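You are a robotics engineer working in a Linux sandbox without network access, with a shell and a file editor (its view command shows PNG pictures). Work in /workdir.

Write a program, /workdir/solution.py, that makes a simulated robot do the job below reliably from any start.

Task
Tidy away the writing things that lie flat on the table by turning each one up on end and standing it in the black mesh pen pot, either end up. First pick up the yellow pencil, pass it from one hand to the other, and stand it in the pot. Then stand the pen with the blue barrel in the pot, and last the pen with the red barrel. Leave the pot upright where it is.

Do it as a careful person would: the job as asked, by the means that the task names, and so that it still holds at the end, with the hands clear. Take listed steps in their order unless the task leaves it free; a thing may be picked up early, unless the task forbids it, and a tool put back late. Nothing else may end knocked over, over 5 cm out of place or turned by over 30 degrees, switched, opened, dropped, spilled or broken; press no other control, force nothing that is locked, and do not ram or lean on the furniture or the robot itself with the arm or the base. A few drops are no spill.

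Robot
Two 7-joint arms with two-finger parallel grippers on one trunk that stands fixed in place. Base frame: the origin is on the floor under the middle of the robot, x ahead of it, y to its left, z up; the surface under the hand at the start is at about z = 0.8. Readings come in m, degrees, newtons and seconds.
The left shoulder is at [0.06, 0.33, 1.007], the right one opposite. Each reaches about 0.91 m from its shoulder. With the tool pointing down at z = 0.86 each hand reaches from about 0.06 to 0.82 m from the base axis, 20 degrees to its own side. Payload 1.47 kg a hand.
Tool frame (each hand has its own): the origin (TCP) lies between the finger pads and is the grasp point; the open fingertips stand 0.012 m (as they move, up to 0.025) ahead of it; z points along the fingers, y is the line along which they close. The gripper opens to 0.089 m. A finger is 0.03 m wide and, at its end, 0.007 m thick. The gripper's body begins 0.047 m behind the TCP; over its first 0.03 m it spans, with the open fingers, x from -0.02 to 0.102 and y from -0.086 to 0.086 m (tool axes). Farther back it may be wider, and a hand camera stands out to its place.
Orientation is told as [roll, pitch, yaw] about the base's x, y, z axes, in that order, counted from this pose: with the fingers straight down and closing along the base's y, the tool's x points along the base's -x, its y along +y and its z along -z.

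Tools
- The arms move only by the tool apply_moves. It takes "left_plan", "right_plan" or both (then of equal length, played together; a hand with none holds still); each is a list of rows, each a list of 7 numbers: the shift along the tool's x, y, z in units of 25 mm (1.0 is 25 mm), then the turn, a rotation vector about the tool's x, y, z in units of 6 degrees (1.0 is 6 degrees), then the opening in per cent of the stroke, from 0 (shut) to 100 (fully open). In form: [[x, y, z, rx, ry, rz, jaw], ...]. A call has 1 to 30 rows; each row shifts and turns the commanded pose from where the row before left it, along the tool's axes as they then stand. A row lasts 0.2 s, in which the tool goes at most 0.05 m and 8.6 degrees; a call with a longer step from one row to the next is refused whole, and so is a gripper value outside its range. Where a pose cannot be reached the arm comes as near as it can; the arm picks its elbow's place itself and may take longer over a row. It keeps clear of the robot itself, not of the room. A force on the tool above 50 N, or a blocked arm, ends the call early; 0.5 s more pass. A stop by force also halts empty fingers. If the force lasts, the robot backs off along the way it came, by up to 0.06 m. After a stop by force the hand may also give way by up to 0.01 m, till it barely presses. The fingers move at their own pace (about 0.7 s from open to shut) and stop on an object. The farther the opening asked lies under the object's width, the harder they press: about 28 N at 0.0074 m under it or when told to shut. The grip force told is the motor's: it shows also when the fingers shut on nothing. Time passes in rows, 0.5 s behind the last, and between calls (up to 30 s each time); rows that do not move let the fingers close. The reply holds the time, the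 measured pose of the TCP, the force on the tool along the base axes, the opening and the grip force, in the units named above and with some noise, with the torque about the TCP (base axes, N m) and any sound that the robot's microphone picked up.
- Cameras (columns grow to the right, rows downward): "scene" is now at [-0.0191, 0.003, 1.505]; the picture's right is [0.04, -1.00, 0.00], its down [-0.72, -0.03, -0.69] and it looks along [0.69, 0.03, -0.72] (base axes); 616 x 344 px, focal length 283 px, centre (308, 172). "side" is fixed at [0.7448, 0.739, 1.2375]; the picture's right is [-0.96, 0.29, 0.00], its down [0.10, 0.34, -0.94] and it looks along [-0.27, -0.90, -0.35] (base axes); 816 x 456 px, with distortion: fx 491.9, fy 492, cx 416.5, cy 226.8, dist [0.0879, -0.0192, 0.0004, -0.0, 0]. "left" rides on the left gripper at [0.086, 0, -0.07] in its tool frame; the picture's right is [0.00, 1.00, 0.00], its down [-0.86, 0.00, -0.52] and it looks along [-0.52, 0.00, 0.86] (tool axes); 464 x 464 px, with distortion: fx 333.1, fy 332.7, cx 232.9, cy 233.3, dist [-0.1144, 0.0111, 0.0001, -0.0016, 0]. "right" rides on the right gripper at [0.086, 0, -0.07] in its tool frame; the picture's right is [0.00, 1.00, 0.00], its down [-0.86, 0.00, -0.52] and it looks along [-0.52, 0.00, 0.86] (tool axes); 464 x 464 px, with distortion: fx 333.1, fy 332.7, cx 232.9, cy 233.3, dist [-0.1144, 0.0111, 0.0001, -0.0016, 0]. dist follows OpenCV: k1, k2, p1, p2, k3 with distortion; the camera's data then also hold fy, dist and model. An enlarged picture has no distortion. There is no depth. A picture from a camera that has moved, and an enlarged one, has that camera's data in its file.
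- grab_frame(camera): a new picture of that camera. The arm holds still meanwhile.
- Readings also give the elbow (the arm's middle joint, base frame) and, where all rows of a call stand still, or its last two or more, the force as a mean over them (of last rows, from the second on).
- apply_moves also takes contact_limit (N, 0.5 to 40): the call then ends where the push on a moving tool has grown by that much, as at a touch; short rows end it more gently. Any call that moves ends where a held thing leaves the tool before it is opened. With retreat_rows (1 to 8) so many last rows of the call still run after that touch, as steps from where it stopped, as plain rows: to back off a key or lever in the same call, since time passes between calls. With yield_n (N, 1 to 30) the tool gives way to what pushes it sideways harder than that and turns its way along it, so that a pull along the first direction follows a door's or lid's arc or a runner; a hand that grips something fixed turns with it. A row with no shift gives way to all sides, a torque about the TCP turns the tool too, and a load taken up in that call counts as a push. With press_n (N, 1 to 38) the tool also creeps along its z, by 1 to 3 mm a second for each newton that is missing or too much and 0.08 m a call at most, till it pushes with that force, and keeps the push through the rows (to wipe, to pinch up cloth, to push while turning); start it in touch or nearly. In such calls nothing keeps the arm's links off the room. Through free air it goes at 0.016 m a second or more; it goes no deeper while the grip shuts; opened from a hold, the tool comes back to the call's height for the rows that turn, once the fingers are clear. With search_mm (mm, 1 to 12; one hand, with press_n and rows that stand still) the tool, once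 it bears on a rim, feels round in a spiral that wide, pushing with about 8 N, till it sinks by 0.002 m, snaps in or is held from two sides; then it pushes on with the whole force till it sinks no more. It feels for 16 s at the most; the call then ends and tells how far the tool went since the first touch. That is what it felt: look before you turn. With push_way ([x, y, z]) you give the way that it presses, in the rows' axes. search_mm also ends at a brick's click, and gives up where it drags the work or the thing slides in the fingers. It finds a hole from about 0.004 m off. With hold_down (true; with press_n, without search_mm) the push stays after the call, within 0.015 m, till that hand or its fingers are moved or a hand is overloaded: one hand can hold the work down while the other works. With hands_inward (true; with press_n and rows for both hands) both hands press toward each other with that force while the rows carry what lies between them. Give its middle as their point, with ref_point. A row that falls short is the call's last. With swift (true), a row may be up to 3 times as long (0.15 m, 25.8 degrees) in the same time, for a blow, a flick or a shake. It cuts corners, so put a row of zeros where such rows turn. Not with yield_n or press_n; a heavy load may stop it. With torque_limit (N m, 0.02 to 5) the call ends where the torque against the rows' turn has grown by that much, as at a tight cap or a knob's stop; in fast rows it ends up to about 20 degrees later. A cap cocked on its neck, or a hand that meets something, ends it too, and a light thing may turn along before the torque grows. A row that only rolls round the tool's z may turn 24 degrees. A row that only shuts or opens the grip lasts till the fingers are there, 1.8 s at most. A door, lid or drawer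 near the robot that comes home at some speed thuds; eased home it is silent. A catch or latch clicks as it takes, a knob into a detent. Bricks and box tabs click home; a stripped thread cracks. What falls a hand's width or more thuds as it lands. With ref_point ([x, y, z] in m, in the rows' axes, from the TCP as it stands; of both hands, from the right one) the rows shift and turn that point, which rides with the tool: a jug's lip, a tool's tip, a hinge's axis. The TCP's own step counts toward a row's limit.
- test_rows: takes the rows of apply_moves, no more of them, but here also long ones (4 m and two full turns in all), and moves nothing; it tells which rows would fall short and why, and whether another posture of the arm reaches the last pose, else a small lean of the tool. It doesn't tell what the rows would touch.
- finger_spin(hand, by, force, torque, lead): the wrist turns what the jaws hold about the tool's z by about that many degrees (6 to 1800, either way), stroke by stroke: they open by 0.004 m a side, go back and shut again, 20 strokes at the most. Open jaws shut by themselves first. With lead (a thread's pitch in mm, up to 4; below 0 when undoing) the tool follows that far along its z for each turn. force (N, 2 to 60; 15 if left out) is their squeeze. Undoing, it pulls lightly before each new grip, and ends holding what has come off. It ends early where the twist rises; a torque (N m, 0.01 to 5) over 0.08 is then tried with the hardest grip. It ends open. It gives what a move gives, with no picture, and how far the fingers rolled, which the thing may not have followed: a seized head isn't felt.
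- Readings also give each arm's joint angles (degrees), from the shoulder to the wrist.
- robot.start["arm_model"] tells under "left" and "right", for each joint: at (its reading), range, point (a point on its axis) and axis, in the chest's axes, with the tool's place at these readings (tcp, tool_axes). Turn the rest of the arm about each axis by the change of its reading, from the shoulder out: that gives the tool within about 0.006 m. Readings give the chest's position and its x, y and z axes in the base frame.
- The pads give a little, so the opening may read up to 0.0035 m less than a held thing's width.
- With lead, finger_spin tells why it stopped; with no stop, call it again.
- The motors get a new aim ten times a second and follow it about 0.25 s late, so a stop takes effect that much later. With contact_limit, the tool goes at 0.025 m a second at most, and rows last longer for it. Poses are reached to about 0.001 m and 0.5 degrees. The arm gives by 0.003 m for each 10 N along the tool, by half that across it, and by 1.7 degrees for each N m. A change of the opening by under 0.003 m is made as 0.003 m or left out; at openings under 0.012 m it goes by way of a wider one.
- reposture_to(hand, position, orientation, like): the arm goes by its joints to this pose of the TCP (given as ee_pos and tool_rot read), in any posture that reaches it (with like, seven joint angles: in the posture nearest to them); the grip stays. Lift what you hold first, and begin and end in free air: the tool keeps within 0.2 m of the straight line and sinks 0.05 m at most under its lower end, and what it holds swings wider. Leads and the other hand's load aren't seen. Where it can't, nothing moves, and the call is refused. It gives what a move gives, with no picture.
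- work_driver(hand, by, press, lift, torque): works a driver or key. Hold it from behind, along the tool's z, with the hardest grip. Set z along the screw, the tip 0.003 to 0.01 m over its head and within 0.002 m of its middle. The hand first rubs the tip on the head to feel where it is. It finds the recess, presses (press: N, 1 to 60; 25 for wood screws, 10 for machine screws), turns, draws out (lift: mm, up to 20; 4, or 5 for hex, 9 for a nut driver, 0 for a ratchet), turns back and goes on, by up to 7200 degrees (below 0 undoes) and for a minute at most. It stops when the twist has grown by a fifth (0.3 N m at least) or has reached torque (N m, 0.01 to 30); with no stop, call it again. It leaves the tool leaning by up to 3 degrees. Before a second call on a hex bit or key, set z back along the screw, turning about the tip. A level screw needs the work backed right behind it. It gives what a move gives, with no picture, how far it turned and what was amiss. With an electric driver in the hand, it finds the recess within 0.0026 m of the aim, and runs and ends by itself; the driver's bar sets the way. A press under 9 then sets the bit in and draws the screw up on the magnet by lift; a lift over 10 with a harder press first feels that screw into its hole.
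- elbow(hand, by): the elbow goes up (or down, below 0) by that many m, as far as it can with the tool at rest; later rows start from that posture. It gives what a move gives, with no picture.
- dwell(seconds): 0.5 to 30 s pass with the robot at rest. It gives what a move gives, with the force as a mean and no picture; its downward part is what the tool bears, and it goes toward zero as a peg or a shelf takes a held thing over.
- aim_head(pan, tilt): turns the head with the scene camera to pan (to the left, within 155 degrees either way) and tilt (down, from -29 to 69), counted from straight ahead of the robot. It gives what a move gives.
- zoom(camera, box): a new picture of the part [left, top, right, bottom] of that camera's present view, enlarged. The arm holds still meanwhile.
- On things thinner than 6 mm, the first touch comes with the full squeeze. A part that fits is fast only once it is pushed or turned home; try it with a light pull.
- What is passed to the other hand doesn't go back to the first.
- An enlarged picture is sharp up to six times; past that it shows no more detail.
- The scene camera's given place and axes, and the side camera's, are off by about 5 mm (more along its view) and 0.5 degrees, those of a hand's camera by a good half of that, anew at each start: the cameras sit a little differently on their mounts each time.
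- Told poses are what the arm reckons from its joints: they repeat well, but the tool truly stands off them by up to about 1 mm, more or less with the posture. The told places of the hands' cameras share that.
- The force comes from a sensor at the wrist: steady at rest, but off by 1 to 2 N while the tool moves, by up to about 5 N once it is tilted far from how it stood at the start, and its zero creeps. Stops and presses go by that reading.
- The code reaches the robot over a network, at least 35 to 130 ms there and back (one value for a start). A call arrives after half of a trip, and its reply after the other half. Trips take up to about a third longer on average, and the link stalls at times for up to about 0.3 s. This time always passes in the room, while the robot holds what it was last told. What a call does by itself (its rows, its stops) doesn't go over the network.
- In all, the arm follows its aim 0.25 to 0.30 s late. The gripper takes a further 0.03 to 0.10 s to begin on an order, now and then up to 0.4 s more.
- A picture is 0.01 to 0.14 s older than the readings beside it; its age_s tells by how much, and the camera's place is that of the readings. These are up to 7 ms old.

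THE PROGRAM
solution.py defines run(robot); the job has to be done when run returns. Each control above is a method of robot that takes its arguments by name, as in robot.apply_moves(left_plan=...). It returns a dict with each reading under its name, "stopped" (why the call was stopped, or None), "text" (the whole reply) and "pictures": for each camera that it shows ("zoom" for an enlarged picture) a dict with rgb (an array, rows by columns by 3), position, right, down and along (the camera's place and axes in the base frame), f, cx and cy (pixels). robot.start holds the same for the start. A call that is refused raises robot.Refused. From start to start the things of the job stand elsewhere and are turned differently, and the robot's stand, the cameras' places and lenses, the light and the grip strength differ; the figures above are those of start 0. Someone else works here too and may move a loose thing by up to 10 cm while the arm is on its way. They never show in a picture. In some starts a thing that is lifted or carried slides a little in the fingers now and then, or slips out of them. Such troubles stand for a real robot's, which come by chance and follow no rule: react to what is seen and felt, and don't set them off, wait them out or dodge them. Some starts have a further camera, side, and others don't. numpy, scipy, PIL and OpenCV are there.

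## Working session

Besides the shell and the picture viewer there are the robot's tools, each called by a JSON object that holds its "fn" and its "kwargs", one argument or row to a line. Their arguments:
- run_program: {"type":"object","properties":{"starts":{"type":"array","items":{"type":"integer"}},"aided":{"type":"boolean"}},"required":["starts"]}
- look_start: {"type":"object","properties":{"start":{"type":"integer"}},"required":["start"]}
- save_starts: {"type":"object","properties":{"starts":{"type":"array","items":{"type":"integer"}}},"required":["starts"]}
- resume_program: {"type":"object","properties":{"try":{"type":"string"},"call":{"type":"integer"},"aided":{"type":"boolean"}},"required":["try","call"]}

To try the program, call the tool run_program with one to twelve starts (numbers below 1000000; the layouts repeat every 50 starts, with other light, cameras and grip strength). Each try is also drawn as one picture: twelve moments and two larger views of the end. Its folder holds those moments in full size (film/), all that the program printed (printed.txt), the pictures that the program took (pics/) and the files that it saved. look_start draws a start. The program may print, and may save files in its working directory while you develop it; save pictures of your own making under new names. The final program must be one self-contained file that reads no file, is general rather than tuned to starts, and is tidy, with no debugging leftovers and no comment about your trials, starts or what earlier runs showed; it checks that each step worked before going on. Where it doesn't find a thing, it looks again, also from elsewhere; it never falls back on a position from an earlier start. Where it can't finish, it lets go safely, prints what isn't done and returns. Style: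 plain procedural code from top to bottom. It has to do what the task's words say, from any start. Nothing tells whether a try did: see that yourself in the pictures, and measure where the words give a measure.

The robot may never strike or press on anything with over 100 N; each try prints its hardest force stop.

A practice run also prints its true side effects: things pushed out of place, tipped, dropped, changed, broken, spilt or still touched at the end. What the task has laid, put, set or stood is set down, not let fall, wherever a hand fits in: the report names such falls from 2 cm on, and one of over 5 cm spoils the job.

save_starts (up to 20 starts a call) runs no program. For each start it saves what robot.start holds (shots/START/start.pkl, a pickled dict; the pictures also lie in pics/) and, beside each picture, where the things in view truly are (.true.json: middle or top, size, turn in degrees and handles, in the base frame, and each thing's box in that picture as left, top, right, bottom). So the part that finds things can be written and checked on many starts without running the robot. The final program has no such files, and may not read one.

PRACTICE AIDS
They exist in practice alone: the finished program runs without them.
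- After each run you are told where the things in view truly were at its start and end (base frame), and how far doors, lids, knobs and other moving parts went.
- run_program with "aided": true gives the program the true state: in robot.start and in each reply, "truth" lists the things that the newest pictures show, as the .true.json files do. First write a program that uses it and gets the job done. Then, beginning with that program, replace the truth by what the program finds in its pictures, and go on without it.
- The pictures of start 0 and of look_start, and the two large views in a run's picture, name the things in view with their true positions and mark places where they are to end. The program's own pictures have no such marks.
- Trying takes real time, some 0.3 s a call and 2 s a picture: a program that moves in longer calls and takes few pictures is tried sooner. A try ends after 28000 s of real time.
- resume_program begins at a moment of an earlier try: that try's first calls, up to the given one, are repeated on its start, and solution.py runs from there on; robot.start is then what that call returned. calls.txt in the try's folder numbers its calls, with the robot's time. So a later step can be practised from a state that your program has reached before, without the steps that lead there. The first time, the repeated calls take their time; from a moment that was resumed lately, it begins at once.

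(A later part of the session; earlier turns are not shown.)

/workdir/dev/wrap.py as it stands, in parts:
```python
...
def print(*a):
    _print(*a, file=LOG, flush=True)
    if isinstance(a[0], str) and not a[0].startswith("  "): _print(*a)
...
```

{"fn": "run_program", "kwargs": {
  "starts": [160,161,162,163,164,165,166,167,168,169,170,171],
  "aided": true
}}

```text
start 160: the program ran to its end; ended at 273 s after 134 calls; force stops 0; side effects: none; picture: runs/024_start160/film.png
truly, at the start (base frame, m): pencil middle [0.553, 0.259, 0.804], turned 58.0 degrees; pen pot middle [0.7, 0.035, 0.849], turned 109.0 degrees; blue ballpoint pen middle [0.632, -0.102, 0.805], turned -120.0 degrees; red ballpoint pen middle [0.483, -0.153, 0.805], turned 131.0 degrees; red pen button middle [0.53, -0.204, 0.805], slid to -0.0 (shut 0.0, open 0.005); teal clipboard latch middle [0.776, -0.048, 1.063], turned to -0.0 degrees (shut 0.0, open 30.0); visit form middle [0.445, -0.442, 0.8], its own corners [[0.309, -0.329, 0.8], [0.302, -0.545, 0.801], [0.581, -0.555, 0.8], [0.588, -0.339, 0.8]], 100% lying open; teal clipboard clip middle [0.76, 0.097, 0.941], turned to -0.0 degrees (shut 0.0, open 50.0)
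truly, at the end (base frame, m): pencil middle [0.716, 0.058, 0.887], turned -130.0 degrees; pen pot middle [0.699, 0.034, 0.849], turned 109.0 degrees; blue ballpoint pen middle [0.683, 0.037, 0.87], turned 160.0 degrees; red ballpoint pen middle [0.683, 0.007, 0.875], turned -96.0 degrees; visit form middle [0.445, -0.442, 0.8], its own corners [[0.309, -0.329, 0.8], [0.302, -0.545, 0.801], [0.581, -0.555, 0.8], [0.588, -0.339, 0.8]], 100% lying open; lab request pad middle [0.504, 0.615, 0.805], turned -84.0 degrees; charging dock middle [0.695, -0.65, 0.823], turned -90.0 degrees; rubber stamp middle [0.709, 0.685, 0.839], turned -82.0 degrees; teal clipboard clip middle [0.76, 0.097, 0.941], turned to -0.0 degrees (shut 0.0, open 50.0)
truly, parts that move: red pen button slides from 0 (shut) to 5 (open) mm: -0 at the start, -0 to -0 on the way, -0 at the end; teal clipboard latch turns from 0 (shut) to 30 (open) degrees: -0 at the start, -0 to -0 on the way, -0 at the end; teal clipboard clip turns from 0 (shut) to 50 (open) degrees: -0 at the start, -0 to -0 on the way, -0 at the end; teal clipboard lid turns from 0 (shut) to 110 (open) degrees: 91.1 at the start, 91.1 to 91.1 on the way, 91.1 at the end; blue pen button slides from 0 (shut) to 5 (open) mm: -0 at the start, -0 to -0 on the way, -0 at the end; black pen button slides from 0 (shut) to 5 (open) mm: -0 at the start, -0 to -0 on the way, -0 at the end; teal clipboard pen flap turns from 0 (shut) to 91 (open) degrees: -0 at the start, -0 to -0 on the way, -0 at the end; left top drawer slides from 0 (shut) to 420 (open) mm: 0 at the start, 0 to 0 on the way, 0 at the end
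All three stand in the pot.

start 161: the program ran to its end; ended at 271 s after 140 calls; force stops 0; side effects: none; picture: runs/024_start161/film.png
truly, at the start (base frame, m): pencil middle [0.732, 0.386, 0.804], turned 142.0 degrees; pen pot middle [0.772, 0.073, 0.849], turned -129.0 degrees; blue ballpoint pen middle [0.766, -0.133, 0.805], turned 23.0 degrees; red ballpoint pen middle [0.699, -0.041, 0.805], turned 158.0 degrees; screen cloth middle [0.492, 0.84, 0.801], its own corners [[0.412, 0.915, 0.801], [0.419, 0.77, 0.801], [0.564, 0.77, 0.801], [0.557, 0.914, 0.801]], 100% lying open
truly, at the end (base frame, m): pencil middle [0.793, 0.071, 0.878], turned 166.0 degrees; pen pot middle [0.772, 0.073, 0.849], turned -129.0 degrees; blue ballpoint pen middle [0.77, 0.066, 0.859], turned 142.0 degrees; red ballpoint pen middle [0.785, 0.099, 0.878], turned 68.0 degrees; visit form middle [0.545, -0.392, 0.8], its own corners [[0.409, -0.279, 0.8], [0.402, -0.495, 0.801], [0.681, -0.505, 0.8], [0.688, -0.289, 0.8]], 100% lying open; lab request pad middle [0.666, 0.665, 0.805], turned -84.0 degrees; lined note sheet middle [0.54, -0.652, 0.8], its own corners [[0.395, -0.552, 0.801], [0.406, -0.767, 0.8], [0.685, -0.753, 0.8], [0.674, -0.537, 0.8]], 100% lying open; charging dock middle [0.795, -0.6, 0.823], turned -90.0 degrees
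truly, parts that move: blue pen button slides from 0 (shut) to 5 (open) mm: -0 at the start, -0 to -0 on the way, -0 at the end; teal clipboard lid turns from 0 (shut) to 110 (open) degrees: 91.1 at the start, 91.1 to 91.1 on the way, 91.1 at the end; teal clipboard latch turns from 0 (shut) to 30 (open) degrees: -0 at the start, -0 to -0 on the way, -0 at the end; teal clipboard clip turns from 0 (shut) to 50 (open) degrees: -0 at the start, -0 to -0 on the way, -0 at the end; red pen button slides from 0 (shut) to 5 (open) mm: -0 at the start, -0 to -0 on the way, -0 at the end; black pen button slides from 0 (shut) to 5 (open) mm: -0 at the start, -0 to -0 on the way, -0 at the end; teal clipboard pen flap turns from 0 (shut) to 91 (open) degrees: -0 at the start, -0 to -0 on the way, -0 at the end; left top drawer slides from 0 (shut) to 420 (open) mm: 0 at the start, 0 to 0 on the way, 0 at the end
The pencil slipped out of the right hand.
All three stand in the pot.

start 162: the program ran to its end; ended at 264 s after 130 calls; force stops 0; side effects: none; picture: runs/024_start162/film.png
truly, at the start (base frame, m): pencil middle [0.742, 0.214, 0.804], turned 124.0 degrees; pen pot middle [0.612, 0.04, 0.849], turned -45.0 degrees; blue ballpoint pen middle [0.528, -0.106, 0.805], turned 149.0 degrees; red ballpoint pen middle [0.517, 0.023, 0.805], turned 73.0 degrees; red pen button middle [0.497, -0.044, 0.805], slid to -0.0 (shut 0.0, open 0.005); visit form middle [0.495, -0.392, 0.8], its own corners [[0.359, -0.279, 0.8], [0.352, -0.495, 0.801], [0.631, -0.505, 0.8], [0.638, -0.289, 0.8]], 100% lying open
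truly, at the end (base frame, m): pencil middle [0.627, 0.036, 0.875], turned 177.0 degrees; pen pot middle [0.612, 0.04, 0.849], turned -45.0 degrees; blue ballpoint pen middle [0.621, 0.012, 0.869], turned 92.0 degrees; red ballpoint pen middle [0.616, 0.066, 0.868], turned -97.0 degrees; visit form middle [0.495, -0.392, 0.8], its own corners [[0.359, -0.279, 0.8], [0.352, -0.495, 0.801], [0.631, -0.505, 0.8], [0.638, -0.289, 0.8]], 100% lying open; charging dock middle [0.745, -0.6, 0.823], turned -90.0 degrees; lab request pad middle [0.504, 0.665, 0.805], turned -84.0 degrees; red pen button middle [0.616, 0.076, 0.937], slid to -0.0 (shut 0.0, open 0.005); lined note sheet middle [0.49, -0.652, 0.8], its own corners [[0.345, -0.552, 0.801], [0.356, -0.767, 0.8], [0.635, -0.753, 0.8], [0.624, -0.537, 0.8]], 100% lying open; teal clipboard clip middle [0.81, 0.147, 0.941], turned to -0.0 degrees (shut 0.0, open 50.0)
truly, parts that move: red pen button slides from 0 (shut) to 5 (open) mm: -0 at the start, -0 to -0 on the way, -0 at the end; teal clipboard clip turns from 0 (shut) to 50 (open) degrees: -0 at the start, -0 to -0 on the way, -0 at the end; teal clipboard latch turns from 0 (shut) to 30 (open) degrees: -0 at the start, -0 to -0 on the way, -0 at the end; teal clipboard lid turns from 0 (shut) to 110 (open) degrees: 91.1 at the start, 91.1 to 91.1 on the way, 91.1 at the end; blue pen button slides from 0 (shut) to 5 (open) mm: -0 at the start, -0 to -0 on the way, -0 at the end; black pen button slides from 0 (shut) to 5 (open) mm: -0 at the start, -0 to -0 on the way, -0 at the end; teal clipboard pen flap turns from 0 (shut) to 91 (open) degrees: -0 at the start, -0 to -0 on the way, -0 at the end
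All three stand in the pot.

start 163: the program ran to its end; ended at 287 s after 135 calls; force stops 0; side effects: none; picture: runs/024_start163/film.png
truly, at the start (base frame, m): pencil middle [0.6, 0.386, 0.804], turned -60.0 degrees; pen pot middle [0.795, 0.088, 0.849], turned -33.0 degrees; blue ballpoint pen middle [0.627, -0.134, 0.805], turned -176.0 degrees; red ballpoint pen middle [0.603, 0.045, 0.805], turned 124.0 degrees; red pen button middle [0.642, -0.013, 0.805], slid to -0.0 (shut 0.0, open 0.005)
truly, at the end (base frame, m): pencil middle [0.797, 0.058, 0.888], turned -89.0 degrees; pen pot middle [0.795, 0.088, 0.849], turned -33.0 degrees; blue ballpoint pen middle [0.821, 0.075, 0.878], turned -22.0 degrees; red ballpoint pen middle [0.767, 0.088, 0.868], turned -15.0 degrees; visit form middle [0.545, -0.392, 0.8], its own corners [[0.409, -0.279, 0.8], [0.402, -0.495, 0.801], [0.681, -0.505, 0.8], [0.688, -0.289, 0.8]], 100% lying open; lab request pad middle [0.657, 0.665, 0.805], turned -84.0 degrees; lined note sheet middle [0.54, -0.652, 0.8], its own corners [[0.395, -0.552, 0.801], [0.406, -0.767, 0.8], [0.685, -0.753, 0.8], [0.674, -0.537, 0.8]], 100% lying open; charging dock middle [0.795, -0.6, 0.823], turned -90.0 degrees; red pen button middle [0.759, 0.091, 0.937], slid to -0.0 (shut 0.0, open 0.005)
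truly, parts that move: red pen button slides from 0 (shut) to 5 (open) mm: -0 at the start, -0 to -0 on the way, -0 at the end; blue pen button slides from 0 (shut) to 5 (open) mm: -0 at the start, -0 to -0 on the way, -0 at the end; teal clipboard latch turns from 0 (shut) to 30 (open) degrees: -0 at the start, -0 to -0 on the way, -0 at the end; teal clipboard lid turns from 0 (shut) to 110 (open) degrees: 91.1 at the start, 91.1 to 91.1 on the way, 91.1 at the end; teal clipboard clip turns from 0 (shut) to 50 (open) degrees: -0 at the start, -0 to -0 on the way, -0 at the end; teal clipboard pen flap turns from 0 (shut) to 91 (open) degrees: -0 at the start, -0 to -0 on the way, -0 at the end; black pen button slides from 0 (shut) to 5 (open) mm: -0 at the start, -0 to -0 on the way, -0 at the end; left top drawer slides from 0 (shut) to 420 (open) mm: 0 at the start, 0 to 0 on the way, 0 at the end
All three stand in the pot.

start 164: the program ran to its end; ended at 327 s after 153 calls; force stops 0; side effects: none; picture: runs/024_start164/film.png
truly, at the start (base frame, m): pencil middle [0.487, 0.451, 0.804], turned -22.0 degrees; pen pot middle [0.556, 0.039, 0.849], turned 153.0 degrees; blue ballpoint pen middle [0.581, -0.052, 0.805], turned 170.0 degrees; red ballpoint pen middle [0.447, -0.024, 0.805], turned 114.0 degrees; red pen button middle [0.476, -0.087, 0.805], slid to -0.0 (shut 0.0, open 0.005); teal clipboard latch middle [0.776, 0.002, 1.063], turned to -0.0 degrees (shut 0.0, open 30.0); blue pen button middle [0.65, -0.064, 0.805], slid to -0.0 (shut 0.0, open 0.005)
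truly, at the end (base frame, m): pencil middle [0.551, 0.058, 0.877], turned 76.0 degrees; pen pot middle [0.556, 0.039, 0.849], turned 153.0 degrees; blue ballpoint pen middle [0.586, 0.042, 0.878], turned 9.0 degrees; red ballpoint pen middle [0.55, 0.035, 0.859], turned -40.0 degrees; visit form middle [0.445, -0.392, 0.8], its own corners [[0.309, -0.279, 0.8], [0.302, -0.495, 0.801], [0.581, -0.505, 0.8], [0.588, -0.289, 0.8]], 100% lying open; charging dock middle [0.695, -0.6, 0.823], turned -90.0 degrees; teal clipboard clip middle [0.76, 0.147, 0.941], turned to -0.0 degrees (shut 0.0, open 50.0); lab request pad middle [0.552, 0.665, 0.805], turned -84.0 degrees; lined note sheet middle [0.44, -0.652, 0.8], its own corners [[0.295, -0.552, 0.801], [0.306, -0.767, 0.8], [0.585, -0.753, 0.8], [0.574, -0.537, 0.8]], 100% lying open
truly, parts that move: red pen button slides from 0 (shut) to 5 (open) mm: -0 at the start, -0 to -0 on the way, -0 at the end; teal clipboard latch turns from 0 (shut) to 30 (open) degrees: -0 at the start, -0 to -0 on the way, -0 at the end; blue pen button slides from 0 (shut) to 5 (open) mm: -0 at the start, -0 to -0 on the way, -0 at the end; teal clipboard clip turns from 0 (shut) to 50 (open) degrees: -0 at the start, -0 to -0 on the way, -0 at the end; teal clipboard lid turns from 0 (shut) to 110 (open) degrees: 91.1 at the start, 91.1 to 91.1 on the way, 91.1 at the end; teal clipboard pen flap turns from 0 (shut) to 91 (open) degrees: -0 at the start, -0 to -0 on the way, -0 at the end; black pen button slides from 0 (shut) to 5 (open) mm: -0 at the start, -0 to -0 on the way, -0 at the end; left top drawer slides from 0 (shut) to 420 (open) mm: 0 at the start, 0 to 0 on the way, 0 at the end
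The pencil slipped out of the left hand.
The pencil slipped out of the right hand.
All three stand in the pot.

start 165: the program ran to its end; ended at 271 s after 136 calls; force stops 0; side effects: none; picture: runs/024_start165/film.png
truly, at the start (base frame, m): pencil middle [0.719, 0.264, 0.804], turned -87.0 degrees; pen pot middle [0.774, 0.061, 0.849], turned 117.0 degrees; blue ballpoint pen middle [0.804, -0.171, 0.805], turned -150.0 degrees; red ballpoint pen middle [0.606, -0.105, 0.805], turned -44.0 degrees; red pen button middle [0.555, -0.058, 0.805], slid to -0.0 (shut 0.0, open 0.005)
truly, at the end (base frame, m): pencil middle [0.799, 0.044, 0.888], turned -36.0 degrees; pen pot middle [0.774, 0.061, 0.849], turned 118.0 degrees; blue ballpoint pen middle [0.764, 0.048, 0.871], turned -123.0 degrees; red ballpoint pen middle [0.778, 0.067, 0.858], turned 158.0 degrees; visit form middle [0.545, -0.492, 0.8], its own corners [[0.409, -0.379, 0.8], [0.402, -0.595, 0.801], [0.681, -0.605, 0.8], [0.688, -0.389, 0.8]], 100% lying open; lab request pad middle [0.657, 0.565, 0.805], turned -84.0 degrees
truly, parts that move: red pen button slides from 0 (shut) to 5 (open) mm: -0 at the start, -0 to -0 on the way, -0 at the end; teal clipboard latch turns from 0 (shut) to 30 (open) degrees: -0 at the start, -0 to -0 on the way, -0 at the end; teal clipboard clip turns from 0 (shut) to 50 (open) degrees: -0 at the start, -0 to -0 on the way, -0 at the end; teal clipboard lid turns from 0 (shut) to 110 (open) degrees: 91.1 at the start, 91.1 to 91.1 on the way, 91.1 at the end; blue pen button slides from 0 (shut) to 5 (open) mm: -0 at the start, -0 to -0 on the way, -0 at the end; black pen button slides from 0 (shut) to 5 (open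) mm: -0 at the start, -0 to -0 on the way, -0 at the end; left top drawer slides from 0 (shut) to 420 (open) mm: 0 at the start, 0 to 0 on the way, 0 at the end; ink pad lid turns from 0 (shut) to 115 (open) degrees: -0 at the start, -0 to -0 on the way, -0 at the end
All three stand in the pot.

start 166: the program ran to its end; ended at 296 s after 146 calls; force stops 0; side effects: none; picture: runs/024_start166/film.png
truly, at the start (base frame, m): pencil middle [0.642, 0.156, 0.804], turned -153.0 degrees; pen pot middle [0.66, 0.05, 0.849], turned 11.0 degrees; blue ballpoint pen middle [0.561, -0.198, 0.805], turned 97.0 degrees; red ballpoint pen middle [0.374, -0.086, 0.805], turned 66.0 degrees; red pen button middle [0.346, -0.15, 0.805], slid to -0.0 (shut 0.0, open 0.005); blue pen button middle [0.57, -0.267, 0.805], slid to -0.0 (shut 0.0, open 0.005); teal clipboard latch middle [0.776, -0.098, 1.063], turned to -0.0 degrees (shut 0.0, open 30.0)
truly, at the end (base frame, m): pencil middle [0.675, 0.052, 0.875], turned -180.0 degrees; pen pot middle [0.66, 0.05, 0.849], turned 11.0 degrees; blue ballpoint pen middle [0.674, 0.076, 0.878], turned 59.0 degrees; red ballpoint pen middle [0.662, 0.021, 0.878], turned -92.0 degrees; lab request pad middle [0.519, 0.565, 0.805], turned -84.0 degrees; visit form middle [0.445, -0.492, 0.8], its own corners [[0.309, -0.379, 0.8], [0.302, -0.595, 0.801], [0.581, -0.605, 0.8], [0.588, -0.389, 0.8]], 100% lying open; teal clipboard latch middle [0.776, -0.098, 1.063], turned to -0.0 degrees (shut 0.0, open 30.0); rubber stamp middle [0.724, 0.635, 0.839], turned -82.0 degrees
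truly, parts that move: red pen button slides from 0 (shut) to 5 (open) mm: -0 at the start, -0 to -0 on the way, -0 at the end; blue pen button slides from 0 (shut) to 5 (open) mm: -0 at the start, -0 to -0 on the way, -0 at the end; teal clipboard latch turns from 0 (shut) to 30 (open) degrees: -0 at the start, -0 to -0 on the way, -0 at the end; teal clipboard clip turns from 0 (shut) to 50 (open) degrees: -0 at the start, -0 to -0 on the way, -0 at the end; teal clipboard lid turns from 0 (shut) to 110 (open) degrees: 91.1 at the start, 91.1 to 91.1 on the way, 91.1 at the end; teal clipboard pen flap turns from 0 (shut) to 91 (open) degrees: -0 at the start, -0 to -0 on the way, -0 at the end
All three stand in the pot.

start 167: the program ran to its end; ended at 280 s after 133 calls; force stops 0; side effects: none; picture: runs/024_start167/film.png
truly, at the start (base frame, m): pencil middle [0.571, 0.361, 0.804], turned -37.0 degrees; pen pot middle [0.734, 0.09, 0.849], turned 40.0 degrees; blue ballpoint pen middle [0.672, -0.034, 0.805], turned -164.0 degrees; red ballpoint pen middle [0.498, -0.042, 0.805], turned 130.0 degrees; red pen button middle [0.544, -0.094, 0.805], slid to -0.0 (shut 0.0, open 0.005)
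truly, at the end (base frame, m): pencil middle [0.762, 0.075, 0.889], turned -25.0 degrees; pen pot middle [0.734, 0.09, 0.849], turned 40.0 degrees; blue ballpoint pen middle [0.745, 0.109, 0.874], turned 56.0 degrees; red ballpoint pen middle [0.734, 0.092, 0.859], turned -93.0 degrees; visit form middle [0.495, -0.392, 0.8], its own corners [[0.359, -0.279, 0.8], [0.352, -0.495, 0.801], [0.631, -0.505, 0.8], [0.638, -0.289, 0.8]], 100% lying open; lab request pad middle [0.604, 0.665, 0.805], turned -84.0 degrees; charging dock middle [0.745, -0.6, 0.823], turned -90.0 degrees; red pen button middle [0.736, 0.132, 0.916], slid to -0.0 (shut 0.0, open 0.005); teal clipboard clip middle [0.81, 0.147, 0.941], turned to -0.0 degrees (shut 0.0, open 50.0); lined note sheet middle [0.49, -0.652, 0.8], its own corners [[0.345, -0.552, 0.801], [0.356, -0.767, 0.8], [0.635, -0.753, 0.8], [0.624, -0.537, 0.8]], 100% lying open
truly, parts that move: red pen button slides from 0 (shut) to 5 (open) mm: -0 at the start, -0 to -0 on the way, -0 at the end; teal clipboard clip turns from 0 (shut) to 50 (open) degrees: -0 at the start, -0 to -0 on the way, -0 at the end; teal clipboard latch turns from 0 (shut) to 30 (open) degrees: -0 at the start, -0 to -0 on the way, -0 at the end; teal clipboard lid turns from 0 (shut) to 110 (open) degrees: 91.1 at the start, 91.1 to 91.1 on the way, 91.1 at the end; blue pen button slides from 0 (shut) to 5 (open) mm: -0 at the start, -0 to -0 on the way, -0 at the end; teal clipboard pen flap turns from 0 (shut) to 91 (open) degrees: -0 at the start, -0 to -0 on the way, -0 at the end; black pen button slides from 0 (shut) to 5 (open) mm: -0 at the start, -0 to -0 on the way, -0 at the end; left top drawer slides from 0 (shut) to 420 (open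) mm: 0 at the start, 0 to 0 on the way, 0 at the end
All three stand in the pot.

start 168: the program ran to its end; ended at 278 s after 134 calls; force stops 0; side effects: none; picture: runs/024_start168/film.png
truly, at the start (base frame, m): pencil middle [0.807, 0.253, 0.804], turned 6.0 degrees; pen pot middle [0.601, -0.005, 0.849], turned 113.0 degrees; blue ballpoint pen middle [0.621, -0.179, 0.805], turned 144.0 degrees; red ballpoint pen middle [0.458, -0.071, 0.805], turned -162.0 degrees; red pen button middle [0.523, -0.048, 0.805], slid to -0.0 (shut 0.0, open 0.005)
truly, at the end (base frame, m): pencil middle [0.617, -0.007, 0.876], turned -4.0 degrees; pen pot middle [0.601, -0.005, 0.849], turned 113.0 degrees; blue ballpoint pen middle [0.616, -0.03, 0.878], turned -58.0 degrees; red ballpoint pen middle [0.62, 0.017, 0.878], turned 36.0 degrees; visit form middle [0.495, -0.442, 0.8], its own corners [[0.359, -0.329, 0.8], [0.352, -0.545, 0.801], [0.631, -0.555, 0.8], [0.638, -0.339, 0.8]], 100% lying open; lab request pad middle [0.522, 0.615, 0.805], turned -84.0 degrees; charging dock middle [0.745, -0.65, 0.823], turned -90.0 degrees; rubber stamp middle [0.727, 0.685, 0.839], turned -82.0 degrees
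truly, parts that move: red pen button slides from 0 (shut) to 5 (open) mm: -0 at the start, -0 to -0 on the way, -0 at the end; teal clipboard latch turns from 0 (shut) to 30 (open) degrees: -0 at the start, -0 to -0 on the way, -0 at the end; blue pen button slides from 0 (shut) to 5 (open) mm: -0 at the start, -0 to -0 on the way, -0 at the end; teal clipboard lid turns from 0 (shut) to 110 (open) degrees: 91.1 at the start, 91.1 to 91.1 on the way, 91.1 at the end; teal clipboard clip turns from 0 (shut) to 50 (open) degrees: -0 at the start, -0 to -0 on the way, -0 at the end; black pen button slides from 0 (shut) to 5 (open) mm: -0 at the start, -0 to -0 on the way, -0 at the end; teal clipboard pen flap turns from 0 (shut) to 91 (open) degrees: -0 at the start, -0 to -0 on the way, -0 at the end
All three stand in the pot.

start 169: the program ran to its end; ended at 271 s after 126 calls; force stops 0; side effects: none; picture: runs/024_start169/film.png
truly, at the start (base frame, m): pencil middle [0.679, 0.241, 0.804], turned 125.0 degrees; pen pot middle [0.76, 0.063, 0.849], turned -122.0 degrees; blue ballpoint pen middle [0.728, -0.073, 0.805], turned 130.0 degrees; red ballpoint pen middle [0.529, 0.041, 0.805], turned 137.0 degrees
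truly, at the end (base frame, m): pencil middle [0.761, 0.033, 0.888], turned 91.0 degrees; pen pot middle [0.76, 0.063, 0.849], turned -122.0 degrees; blue ballpoint pen middle [0.747, 0.057, 0.87], turned -166.0 degrees; red ballpoint pen middle [0.754, 0.071, 0.858], turned 19.0 degrees; visit form middle [0.495, -0.392, 0.8], its own corners [[0.359, -0.279, 0.8], [0.352, -0.495, 0.801], [0.631, -0.505, 0.8], [0.638, -0.289, 0.8]], 100% lying open; charging dock middle [0.745, -0.6, 0.823], turned -90.0 degrees; lab request pad middle [0.563, 0.665, 0.805], turned -84.0 degrees; teal clipboard clip middle [0.81, 0.147, 0.941], turned to -0.0 degrees (shut 0.0, open 50.0); lined note sheet middle [0.49, -0.652, 0.8], its own corners [[0.345, -0.552, 0.801], [0.356, -0.767, 0.8], [0.635, -0.753, 0.8], [0.624, -0.537, 0.8]], 100% lying open
truly, parts that move: teal clipboard clip turns from 0 (shut) to 50 (open) degrees: -0 at the start, -0 to -0 on the way, -0 at the end; teal clipboard latch turns from 0 (shut) to 30 (open) degrees: -0 at the start, -0 to -0 on the way, -0 at the end; teal clipboard lid turns from 0 (shut) to 110 (open) degrees: 91.1 at the start, 91.1 to 91.1 on the way, 91.1 at the end; blue pen button slides from 0 (shut) to 5 (open) mm: -0 at the start, -0 to -0 on the way, -0 at the end; teal clipboard pen flap turns from 0 (shut) to 91 (open) degrees: -0 at the start, -0 to -0 on the way, -0 at the end; red pen button slides from 0 (shut) to 5 (open) mm: -0 at the start, -0 to -0 on the way, -0 at the end; black pen button slides from 0 (shut) to 5 (open) mm: -0 at the start, -0 to -0 on the way, -0 at the end
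All three stand in the pot.

start 170: the program ran to its end; ended at 313 s after 147 calls; force stops 0; side effects: none; picture: runs/024_start170/film.png
truly, at the start (base frame, m): pencil middle [0.481, 0.355, 0.804], turned -27.0 degrees; pen pot middle [0.593, 0.04, 0.849], turned 16.0 degrees; blue ballpoint pen middle [0.715, -0.111, 0.805], turned -89.0 degrees; red ballpoint pen middle [0.484, -0.102, 0.805], turned -139.0 degrees; red pen button middle [0.535, -0.055, 0.805], slid to -0.0 (shut 0.0, open 0.005); teal clipboard latch middle [0.776, -0.048, 1.063], turned to -0.0 degrees (shut 0.0, open 30.0); teal clipboard lid middle [0.765, -0.025, 0.941], turned to 91.1 degrees (shut 0.0, open 110.0)
truly, at the end (base frame, m): pencil middle [0.608, 0.035, 0.875], turned 175.0 degrees; pen pot middle [0.593, 0.04, 0.849], turned 16.0 degrees; blue ballpoint pen middle [0.607, 0.015, 0.878], turned -54.0 degrees; red ballpoint pen middle [0.608, 0.065, 0.878], turned 48.0 degrees; visit form middle [0.445, -0.442, 0.8], its own corners [[0.309, -0.329, 0.8], [0.302, -0.545, 0.801], [0.581, -0.555, 0.8], [0.588, -0.339, 0.8]], 100% lying open; lab request pad middle [0.482, 0.615, 0.805], turned -84.0 degrees; charging dock middle [0.695, -0.65, 0.823], turned -90.0 degrees; rubber stamp middle [0.687, 0.685, 0.839], turned -82.0 degrees
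truly, parts that move: red pen button slides from 0 (shut) to 5 (open) mm: -0 at the start, -0 to -0 on the way, -0 at the end; teal clipboard latch turns from 0 (shut) to 30 (open) degrees: -0 at the start, -0 to -0 on the way, -0 at the end; teal clipboard lid turns from 0 (shut) to 110 (open) degrees: 91.1 at the start, 91.1 to 91.1 on the way, 91.1 at the end; teal clipboard clip turns from 0 (shut) to 50 (open) degrees: -0 at the start, -0 to -0 on the way, -0 at the end; blue pen button slides from 0 (shut) to 5 (open) mm: -0 at the start, -0 to -0 on the way, -0 at the end; black pen button slides from 0 (shut) to 5 (open) mm: -0 at the start, -0 to -0 on the way, -0 at the end; teal clipboard pen flap turns from 0 (shut) to 91 (open) degrees: -0 at the start, -0 to -0 on the way, -0 at the end; left top drawer slides from 0 (shut) to 420 (open) mm: 0 at the start, 0 to 0 on the way, 0 at the end
All three stand in the pot.

start 171: the program ran to its end; ended at 261 s after 129 calls; force stops 0; side effects: none; picture: runs/024_start171/film.png
truly, at the start (base frame, m): pencil middle [0.634, 0.161, 0.804], turned -34.0 degrees; pen pot middle [0.714, 0.022, 0.849], turned -104.0 degrees; blue ballpoint pen middle [0.539, -0.117, 0.805], turned 61.0 degrees; red ballpoint pen middle [0.436, -0.026, 0.805], turned 112.0 degrees; red pen button middle [0.463, -0.09, 0.805], slid to -0.0 (shut 0.0, open 0.005); blue pen button middle [0.507, -0.179, 0.805], slid to -0.0 (shut 0.0, open 0.005); visit form middle [0.495, -0.392, 0.8], its own corners [[0.359, -0.279, 0.8], [0.352, -0.495, 0.801], [0.631, -0.505, 0.8], [0.638, -0.289, 0.8]], 100% lying open
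truly, at the end (base frame, m): pencil middle [0.739, 0.006, 0.888], turned -33.0 degrees; pen pot middle [0.714, 0.022, 0.849], turned -104.0 degrees; blue ballpoint pen middle [0.729, 0.047, 0.878], turned 60.0 degrees; red ballpoint pen middle [0.688, 0.005, 0.875], turned -126.0 degrees; visit form middle [0.495, -0.392, 0.8], its own corners [[0.359, -0.279, 0.8], [0.352, -0.495, 0.801], [0.631, -0.505, 0.8], [0.638, -0.289, 0.8]], 100% lying open; charging dock middle [0.745, -0.6, 0.823], turned -90.0 degrees; lab request pad middle [0.475, 0.629, 0.805], turned -84.0 degrees; teal clipboard clip middle [0.81, 0.147, 0.941], turned to -0.0 degrees (shut 0.0, open 50.0); lined note sheet middle [0.49, -0.652, 0.8], its own corners [[0.345, -0.552, 0.801], [0.356, -0.767, 0.8], [0.635, -0.753, 0.8], [0.624, -0.537, 0.8]], 100% lying open; rubber stamp middle [0.68, 0.699, 0.839], turned -82.0 degrees
truly, parts that move: red pen button slides from 0 (shut) to 5 (open) mm: -0 at the start, -0 to -0 on the way, -0 at the end; blue pen button slides from 0 (shut) to 5 (open) mm: -0 at the start, -0 to -0 on the way, -0 at the end; teal clipboard clip turns from 0 (shut) to 50 (open) degrees: -0 at the start, -0 to -0 on the way, -0 at the end; teal clipboard latch turns from 0 (shut) to 30 (open) degrees: -0 at the start, -0 to -0 on the way, -0 at the end; teal clipboard lid turns from 0 (shut) to 110 (open) degrees: 91.1 at the start, 91.1 to 91.1 on the way, 91.1 at the end; black pen button slides from 0 (shut) to 5 (open) mm: -0 at the start, -0 to -0 on the way, -0 at the end; teal clipboard pen flap turns from 0 (shut) to 91 (open) degrees: -0 at the start, -0 to -0 on the way, -0 at the end
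All three stand in the pot.
```

```bash
cd /workdir && python3 dev/brief.py 024; grep -E "# (stand |release|standing)" runs/024_start167/log.txt | cut -c1-230
```

```text
024_start160 P:gripL1 P:gripL0 pass1 st2 st2 rel6 B:gripR2 B:gripR0 st6 st5 rel16 R:gripR1 R:gripR0 st7 st5 rel12 |OK
024_start161 P:gripL2 P:gripL1 pass1 st2 STOP43:bring_over_pot:the held thing |slipP right hand. P:gripR1 P:gripR0 st2 st1 rel7 B:gripR2 B:gripR2 st5 SLID(-3.75,0) st4 rel7 R:gripR2 R:gripR1 st7 st6 rel16 |OK
024_start162 P:gripL1 P:gripL0 pass1 st1 st0 rel7 B:gripR2 B:gripR1 st6 st5 rel6 R:gripL1 R:gripL0 st5 st4 rel6 |OK
024_start163 P:gripL2 P:gripL1 pass1 st3 st3 rel8 B:gripL2 B:gripL1 st5 st5 rel15 R:gripR2 R:gripR1 st6 st5 rel13 |OK
024_start164 P:gripL1 P:gripL0 pass1 STOP38:pass_over:the held thing |slipP left hand. P:gripL2 P:gripL1 pass1 st1 STOP67:bring_over_pot:the held thing |slipP right hand. B:shiftR7 B:shiftR6 LAY B:gripR2 B:gripR1 st4 st3 rel17 R:gripR1 R:gripR0 st6 st5 rel7 |OK
024_start165 P:gripL1 P:gripL0 P:gripL0 MOVED:pencil[0. P:gripL2 P:gripL1 P:gripL1 pass1 st2 st1 rel5 B:gripR3 B:gripR3 SLID(-17,0) st6 SLID(-16.25,1) st5 rel15 R:gripR1 R:gripR0 st6 st5 rel12 |OK
024_start166 P:gripL2 P:gripL1 MOVED:pencil[0. MOVED:pencil[0. P:gripR7 P:gripR7 pass2 SLID(-9.5,-4) HOLDERR7 st1 st1 st0 rel9 B:gripL1 B:gripL0 st5 st5 rel17 R:gripL1 R:gripL0 st6 st5 rel23 |OK
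024_start167 P:gripL1 P:gripL0 pass1 st2 SLID(0,6) st1 rel8 B:gripL2 B:gripL1 st5 st4 rel14 R:gripR1 R:gripR0 st7 st6 rel11 |OK
024_start168 P:gripL2 P:gripL1 pass3 st1 st0 rel7 B:gripR2 B:gripR1 st5 st4 rel16 R:gripL1 R:gripL0 st6 st5 rel22 |OK
024_start169 P:gripL1 P:gripL0 pass1 st3 st2 rel9 B:gripR7 B:gripR5 st7 st6 rel17 R:gripR2 R:gripR1 st7 st7 st6 rel12 |OK
024_start170 P:gripL3 P:gripL3 pass1 st1 st0 rel8 B:rakeR10 B:rakeR10 MOVED:bluebal B:gripR3 B:gripR2 st6 st5 rel16 R:gripL2 R:gripL1 st6 st6 st6 rel21 |OK
024_start171 P:gripL4 P:gripL2 pass2 st1 st0 rel10 B:gripL1 B:gripL1 st5 st4 rel16 R:gripR1 R:gripR0 st6 st4 rel14 |OK
  # stand 2.126 (-0 330 1 5 0.086) 
  # stand 1.022 (-0 330 1 5 0.086) 
  # release right tilt 45.1 mid [27.9 0.2 52.4] elev 82.1 TRUE mid [28.4 1.2 54.4] tilt 84 z [0.808, 0.979]
  # standing pencil [0.0162 -0.0092 0.0282 -0.0157] 0.7071 {'centre': [0.761, 0.075, 0.889], 'yaw': -28.0, 'tilt': 83}
  # standing pencil [0.0183 -0.01 0.028 -0.0155] 0.5892 {'centre': [0.761, 0.075, 0.889], 'yaw': -28.0, 'tilt': 83}
  # stand 4.782 (30 30 3 5 0.0131) 
  # stand 3.871 (30 30 3 5 0.0131) 
  # release left tilt 34.5 mid [21.2 -0.8 43.8] elev 83.7 TRUE mid [22 -0.1 44.8] tilt 84 z [0.814, 0.944]
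  # standing blue pen [-0.0035 -0.003 0.0168 0.026] 0.6214 {'centre': [0.745, 0.109, 0.874], 'yaw': 56.0, 'tilt': 75}
  # standing blue pen [0.0228 0.0155 0.007 0.0163] 0.377 {'centre': [0.745, 0.109, 0.874], 'yaw': 56.0, 'tilt': 75}
  # standing pencil [0.0155 -0.01 0.0275 -0.0162] 0.7051 {'centre': [0.761, 0.075, 0.889], 'yaw': -27.0, 'tilt': 83}
  # standing pencil [0.0152 -0.0097 0.027 -0.016] 0.5517 {'centre': [0.761, 0.075, 0.889], 'yaw': -27.0, 'tilt': 83}
  # stand 6.663 (-15 240 2 10 0.011) 
  # stand 5.552 (-15 240 2 10 0.011) 
  # release right tilt 43.0 mid [24.7 0 55.2] elev -86.6 TRUE mid [25.6 -0.4 58.3] tilt 93 z [0.811, 0.942]
  # standing blue pen [-0.0057 -0.0027 0.0193 0.0255] 0.4961 {'centre': [0.745, 0.109, 0.874], 'yaw': 56.0, 'tilt': 75}
  # standing blue pen [0.0098 0.0075 0.0095 0.0138] 0.3426 {'centre': [0.745, 0.109, 0.874], 'yaw': 56.0, 'tilt': 75}
  # standing pencil [0.0175 -0.0095 0.029 -0.0153] 0.619 {'centre': [0.762, 0.075, 0.889], 'yaw': -25.0, 'tilt': 83}
  # standing pencil [0.0183 -0.0098 0.028 -0.015] 0.5041 {'centre': [0.762, 0.075, 0.889], 'yaw': -25.0, 'tilt': 83}
  # standing red pen [0.001 -0.0198 -0.0022 0.0218] 0.3873 {'centre': [0.734, 0.092, 0.859], 'yaw': -93.0, 'tilt': 72}
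  # standing red pen [-0.0042 -0.0312 0.0012 0.0277] 0.8066 {'centre': [0.734, 0.092, 0.859], 'yaw': -93.0, 'tilt': 72}
```

```bash
cd /workdir && cat > dev/leans.py <<'E'
import re,glob,sys,ast,collections,numpy as np
rows=[]
for f in sorted(sum([glob.glob(f'runs/{p}_*/log.txt') for p in sys.argv[1:]],[])):
    name=None; st=None; rel={}; fin={}
    for l in open(f):
        m=re.match(r'  # pick (pencil|blue pen|red pen)',l)
        if m: name=m.group(1)
        m=re.match(r'  # stand \S+ \((\S+) (\S+) (\S+) (\S+) (\S+)\)',l)
        if m: st=[float(x) for x in m.groups()]
        m=re.match(r'  # release .* elev (\S+) .* z \[(\S+), (\S+)\]',l)
        if m: rel[name]=(st,float(m.group(1)),float(m.group(2)))
        m=re.match(r'  # standing (pencil|blue pen|red pen) .*(\{.*\})',l)
        if m: fin[m.group(1)]=ast.literal_eval(m.group(2))
    for n,(st,elev,z) in rel.items():
        if n in fin: rows.append((n if n=='pencil' else 'pen','pointdown' if elev<0 else 'pointup',int(st[2]),int(st[3]),round(z*1000-800),round(fin[n]['centre'][2]*1000-800),f[5:17]))
g=collections.defaultdict(list)
for r in rows: g[r[:4]].append(r[4:6])
for k in sorted(g): print(k,len(g[k]),' '.join(f'{a}>{b}' for a,b in sorted(g[k])))
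E
python3 dev/leans.py 020 021 022 023 024
```

```text
('pen', 'pointdown', 1, 5) 5 6>68 6>69 7>68 7>68 8>68
('pen', 'pointdown', 1, 10) 1 12>75
('pen', 'pointdown', 2, 5) 16 6>59 6>69 6>69 6>69 7>59 7>69 7>69 7>69 7>69 8>58 8>68 8>69 8>69 8>69 9>68 9>68
('pen', 'pointdown', 2, 10) 27 11>59 11>65 11>68 11>69 11>69 11>69 11>69 12>58 12>58 12>59 12>68 12>69 12>69 12>69 12>69 12>69 12>75 12>75 12>75 13>63 13>68 13>69 13>69 13>69 13>69 13>75 14>75
('pen', 'pointdown', 3, 5) 11 5>58 6>58 7>58 7>58 7>58 7>58 7>59 7>64 8>65 9>58 9>59
('pen', 'pointdown', 4, 5) 1 7>67
('pen', 'pointup', 2, 5) 25 14>70 15>78 15>78 15>78 16>76 16>77 16>78 16>78 16>78 16>78 16>78 16>78 16>78 17>78 17>78 17>78 17>78 17>78 17>78 17>78 17>78 17>78 17>78 17>78 18>78
('pen', 'pointup', 2, 10) 13 20>78 20>78 21>69 21>78 21>78 21>78 21>78 22>78 22>78 22>78 22>78 23>78 23>78
('pen', 'pointup', 3, 5) 7 14>74 15>75 16>74 17>74 17>75 17>75 17>75
('pen', 'pointup', 3, 10) 1 21>75
('pen', 'pointup', 4, 5) 10 15>70 15>71 15>78 16>67 16>70 16>71 16>71 16>71 17>70 18>71
('pencil', 'pointdown', 0, 5) 23 3>87 5>75 6>75 6>87 7>75 7>75 7>88 7>88 8>74 8>75 8>75 8>75 8>75 8>87 8>88 9>75 9>75 9>75 9>75 9>88 10>74 10>75 10>75
('pencil', 'pointdown', 1, 5) 3 7>78 8>88 12>79
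('pencil', 'pointup', 0, 5) 27 5>88 6>76 6>87 6>88 6>88 7>76 7>76 7>88 8>76 8>76 8>87 8>88 8>88 8>88 8>88 8>88 8>88 8>89 9>6 9>76 9>76 9>76 9>83 9>87 9>88 10>87 10>88
('pencil', 'pointup', 1, 5) 5 7>76 7>87 8>89 8>89 8>89
```

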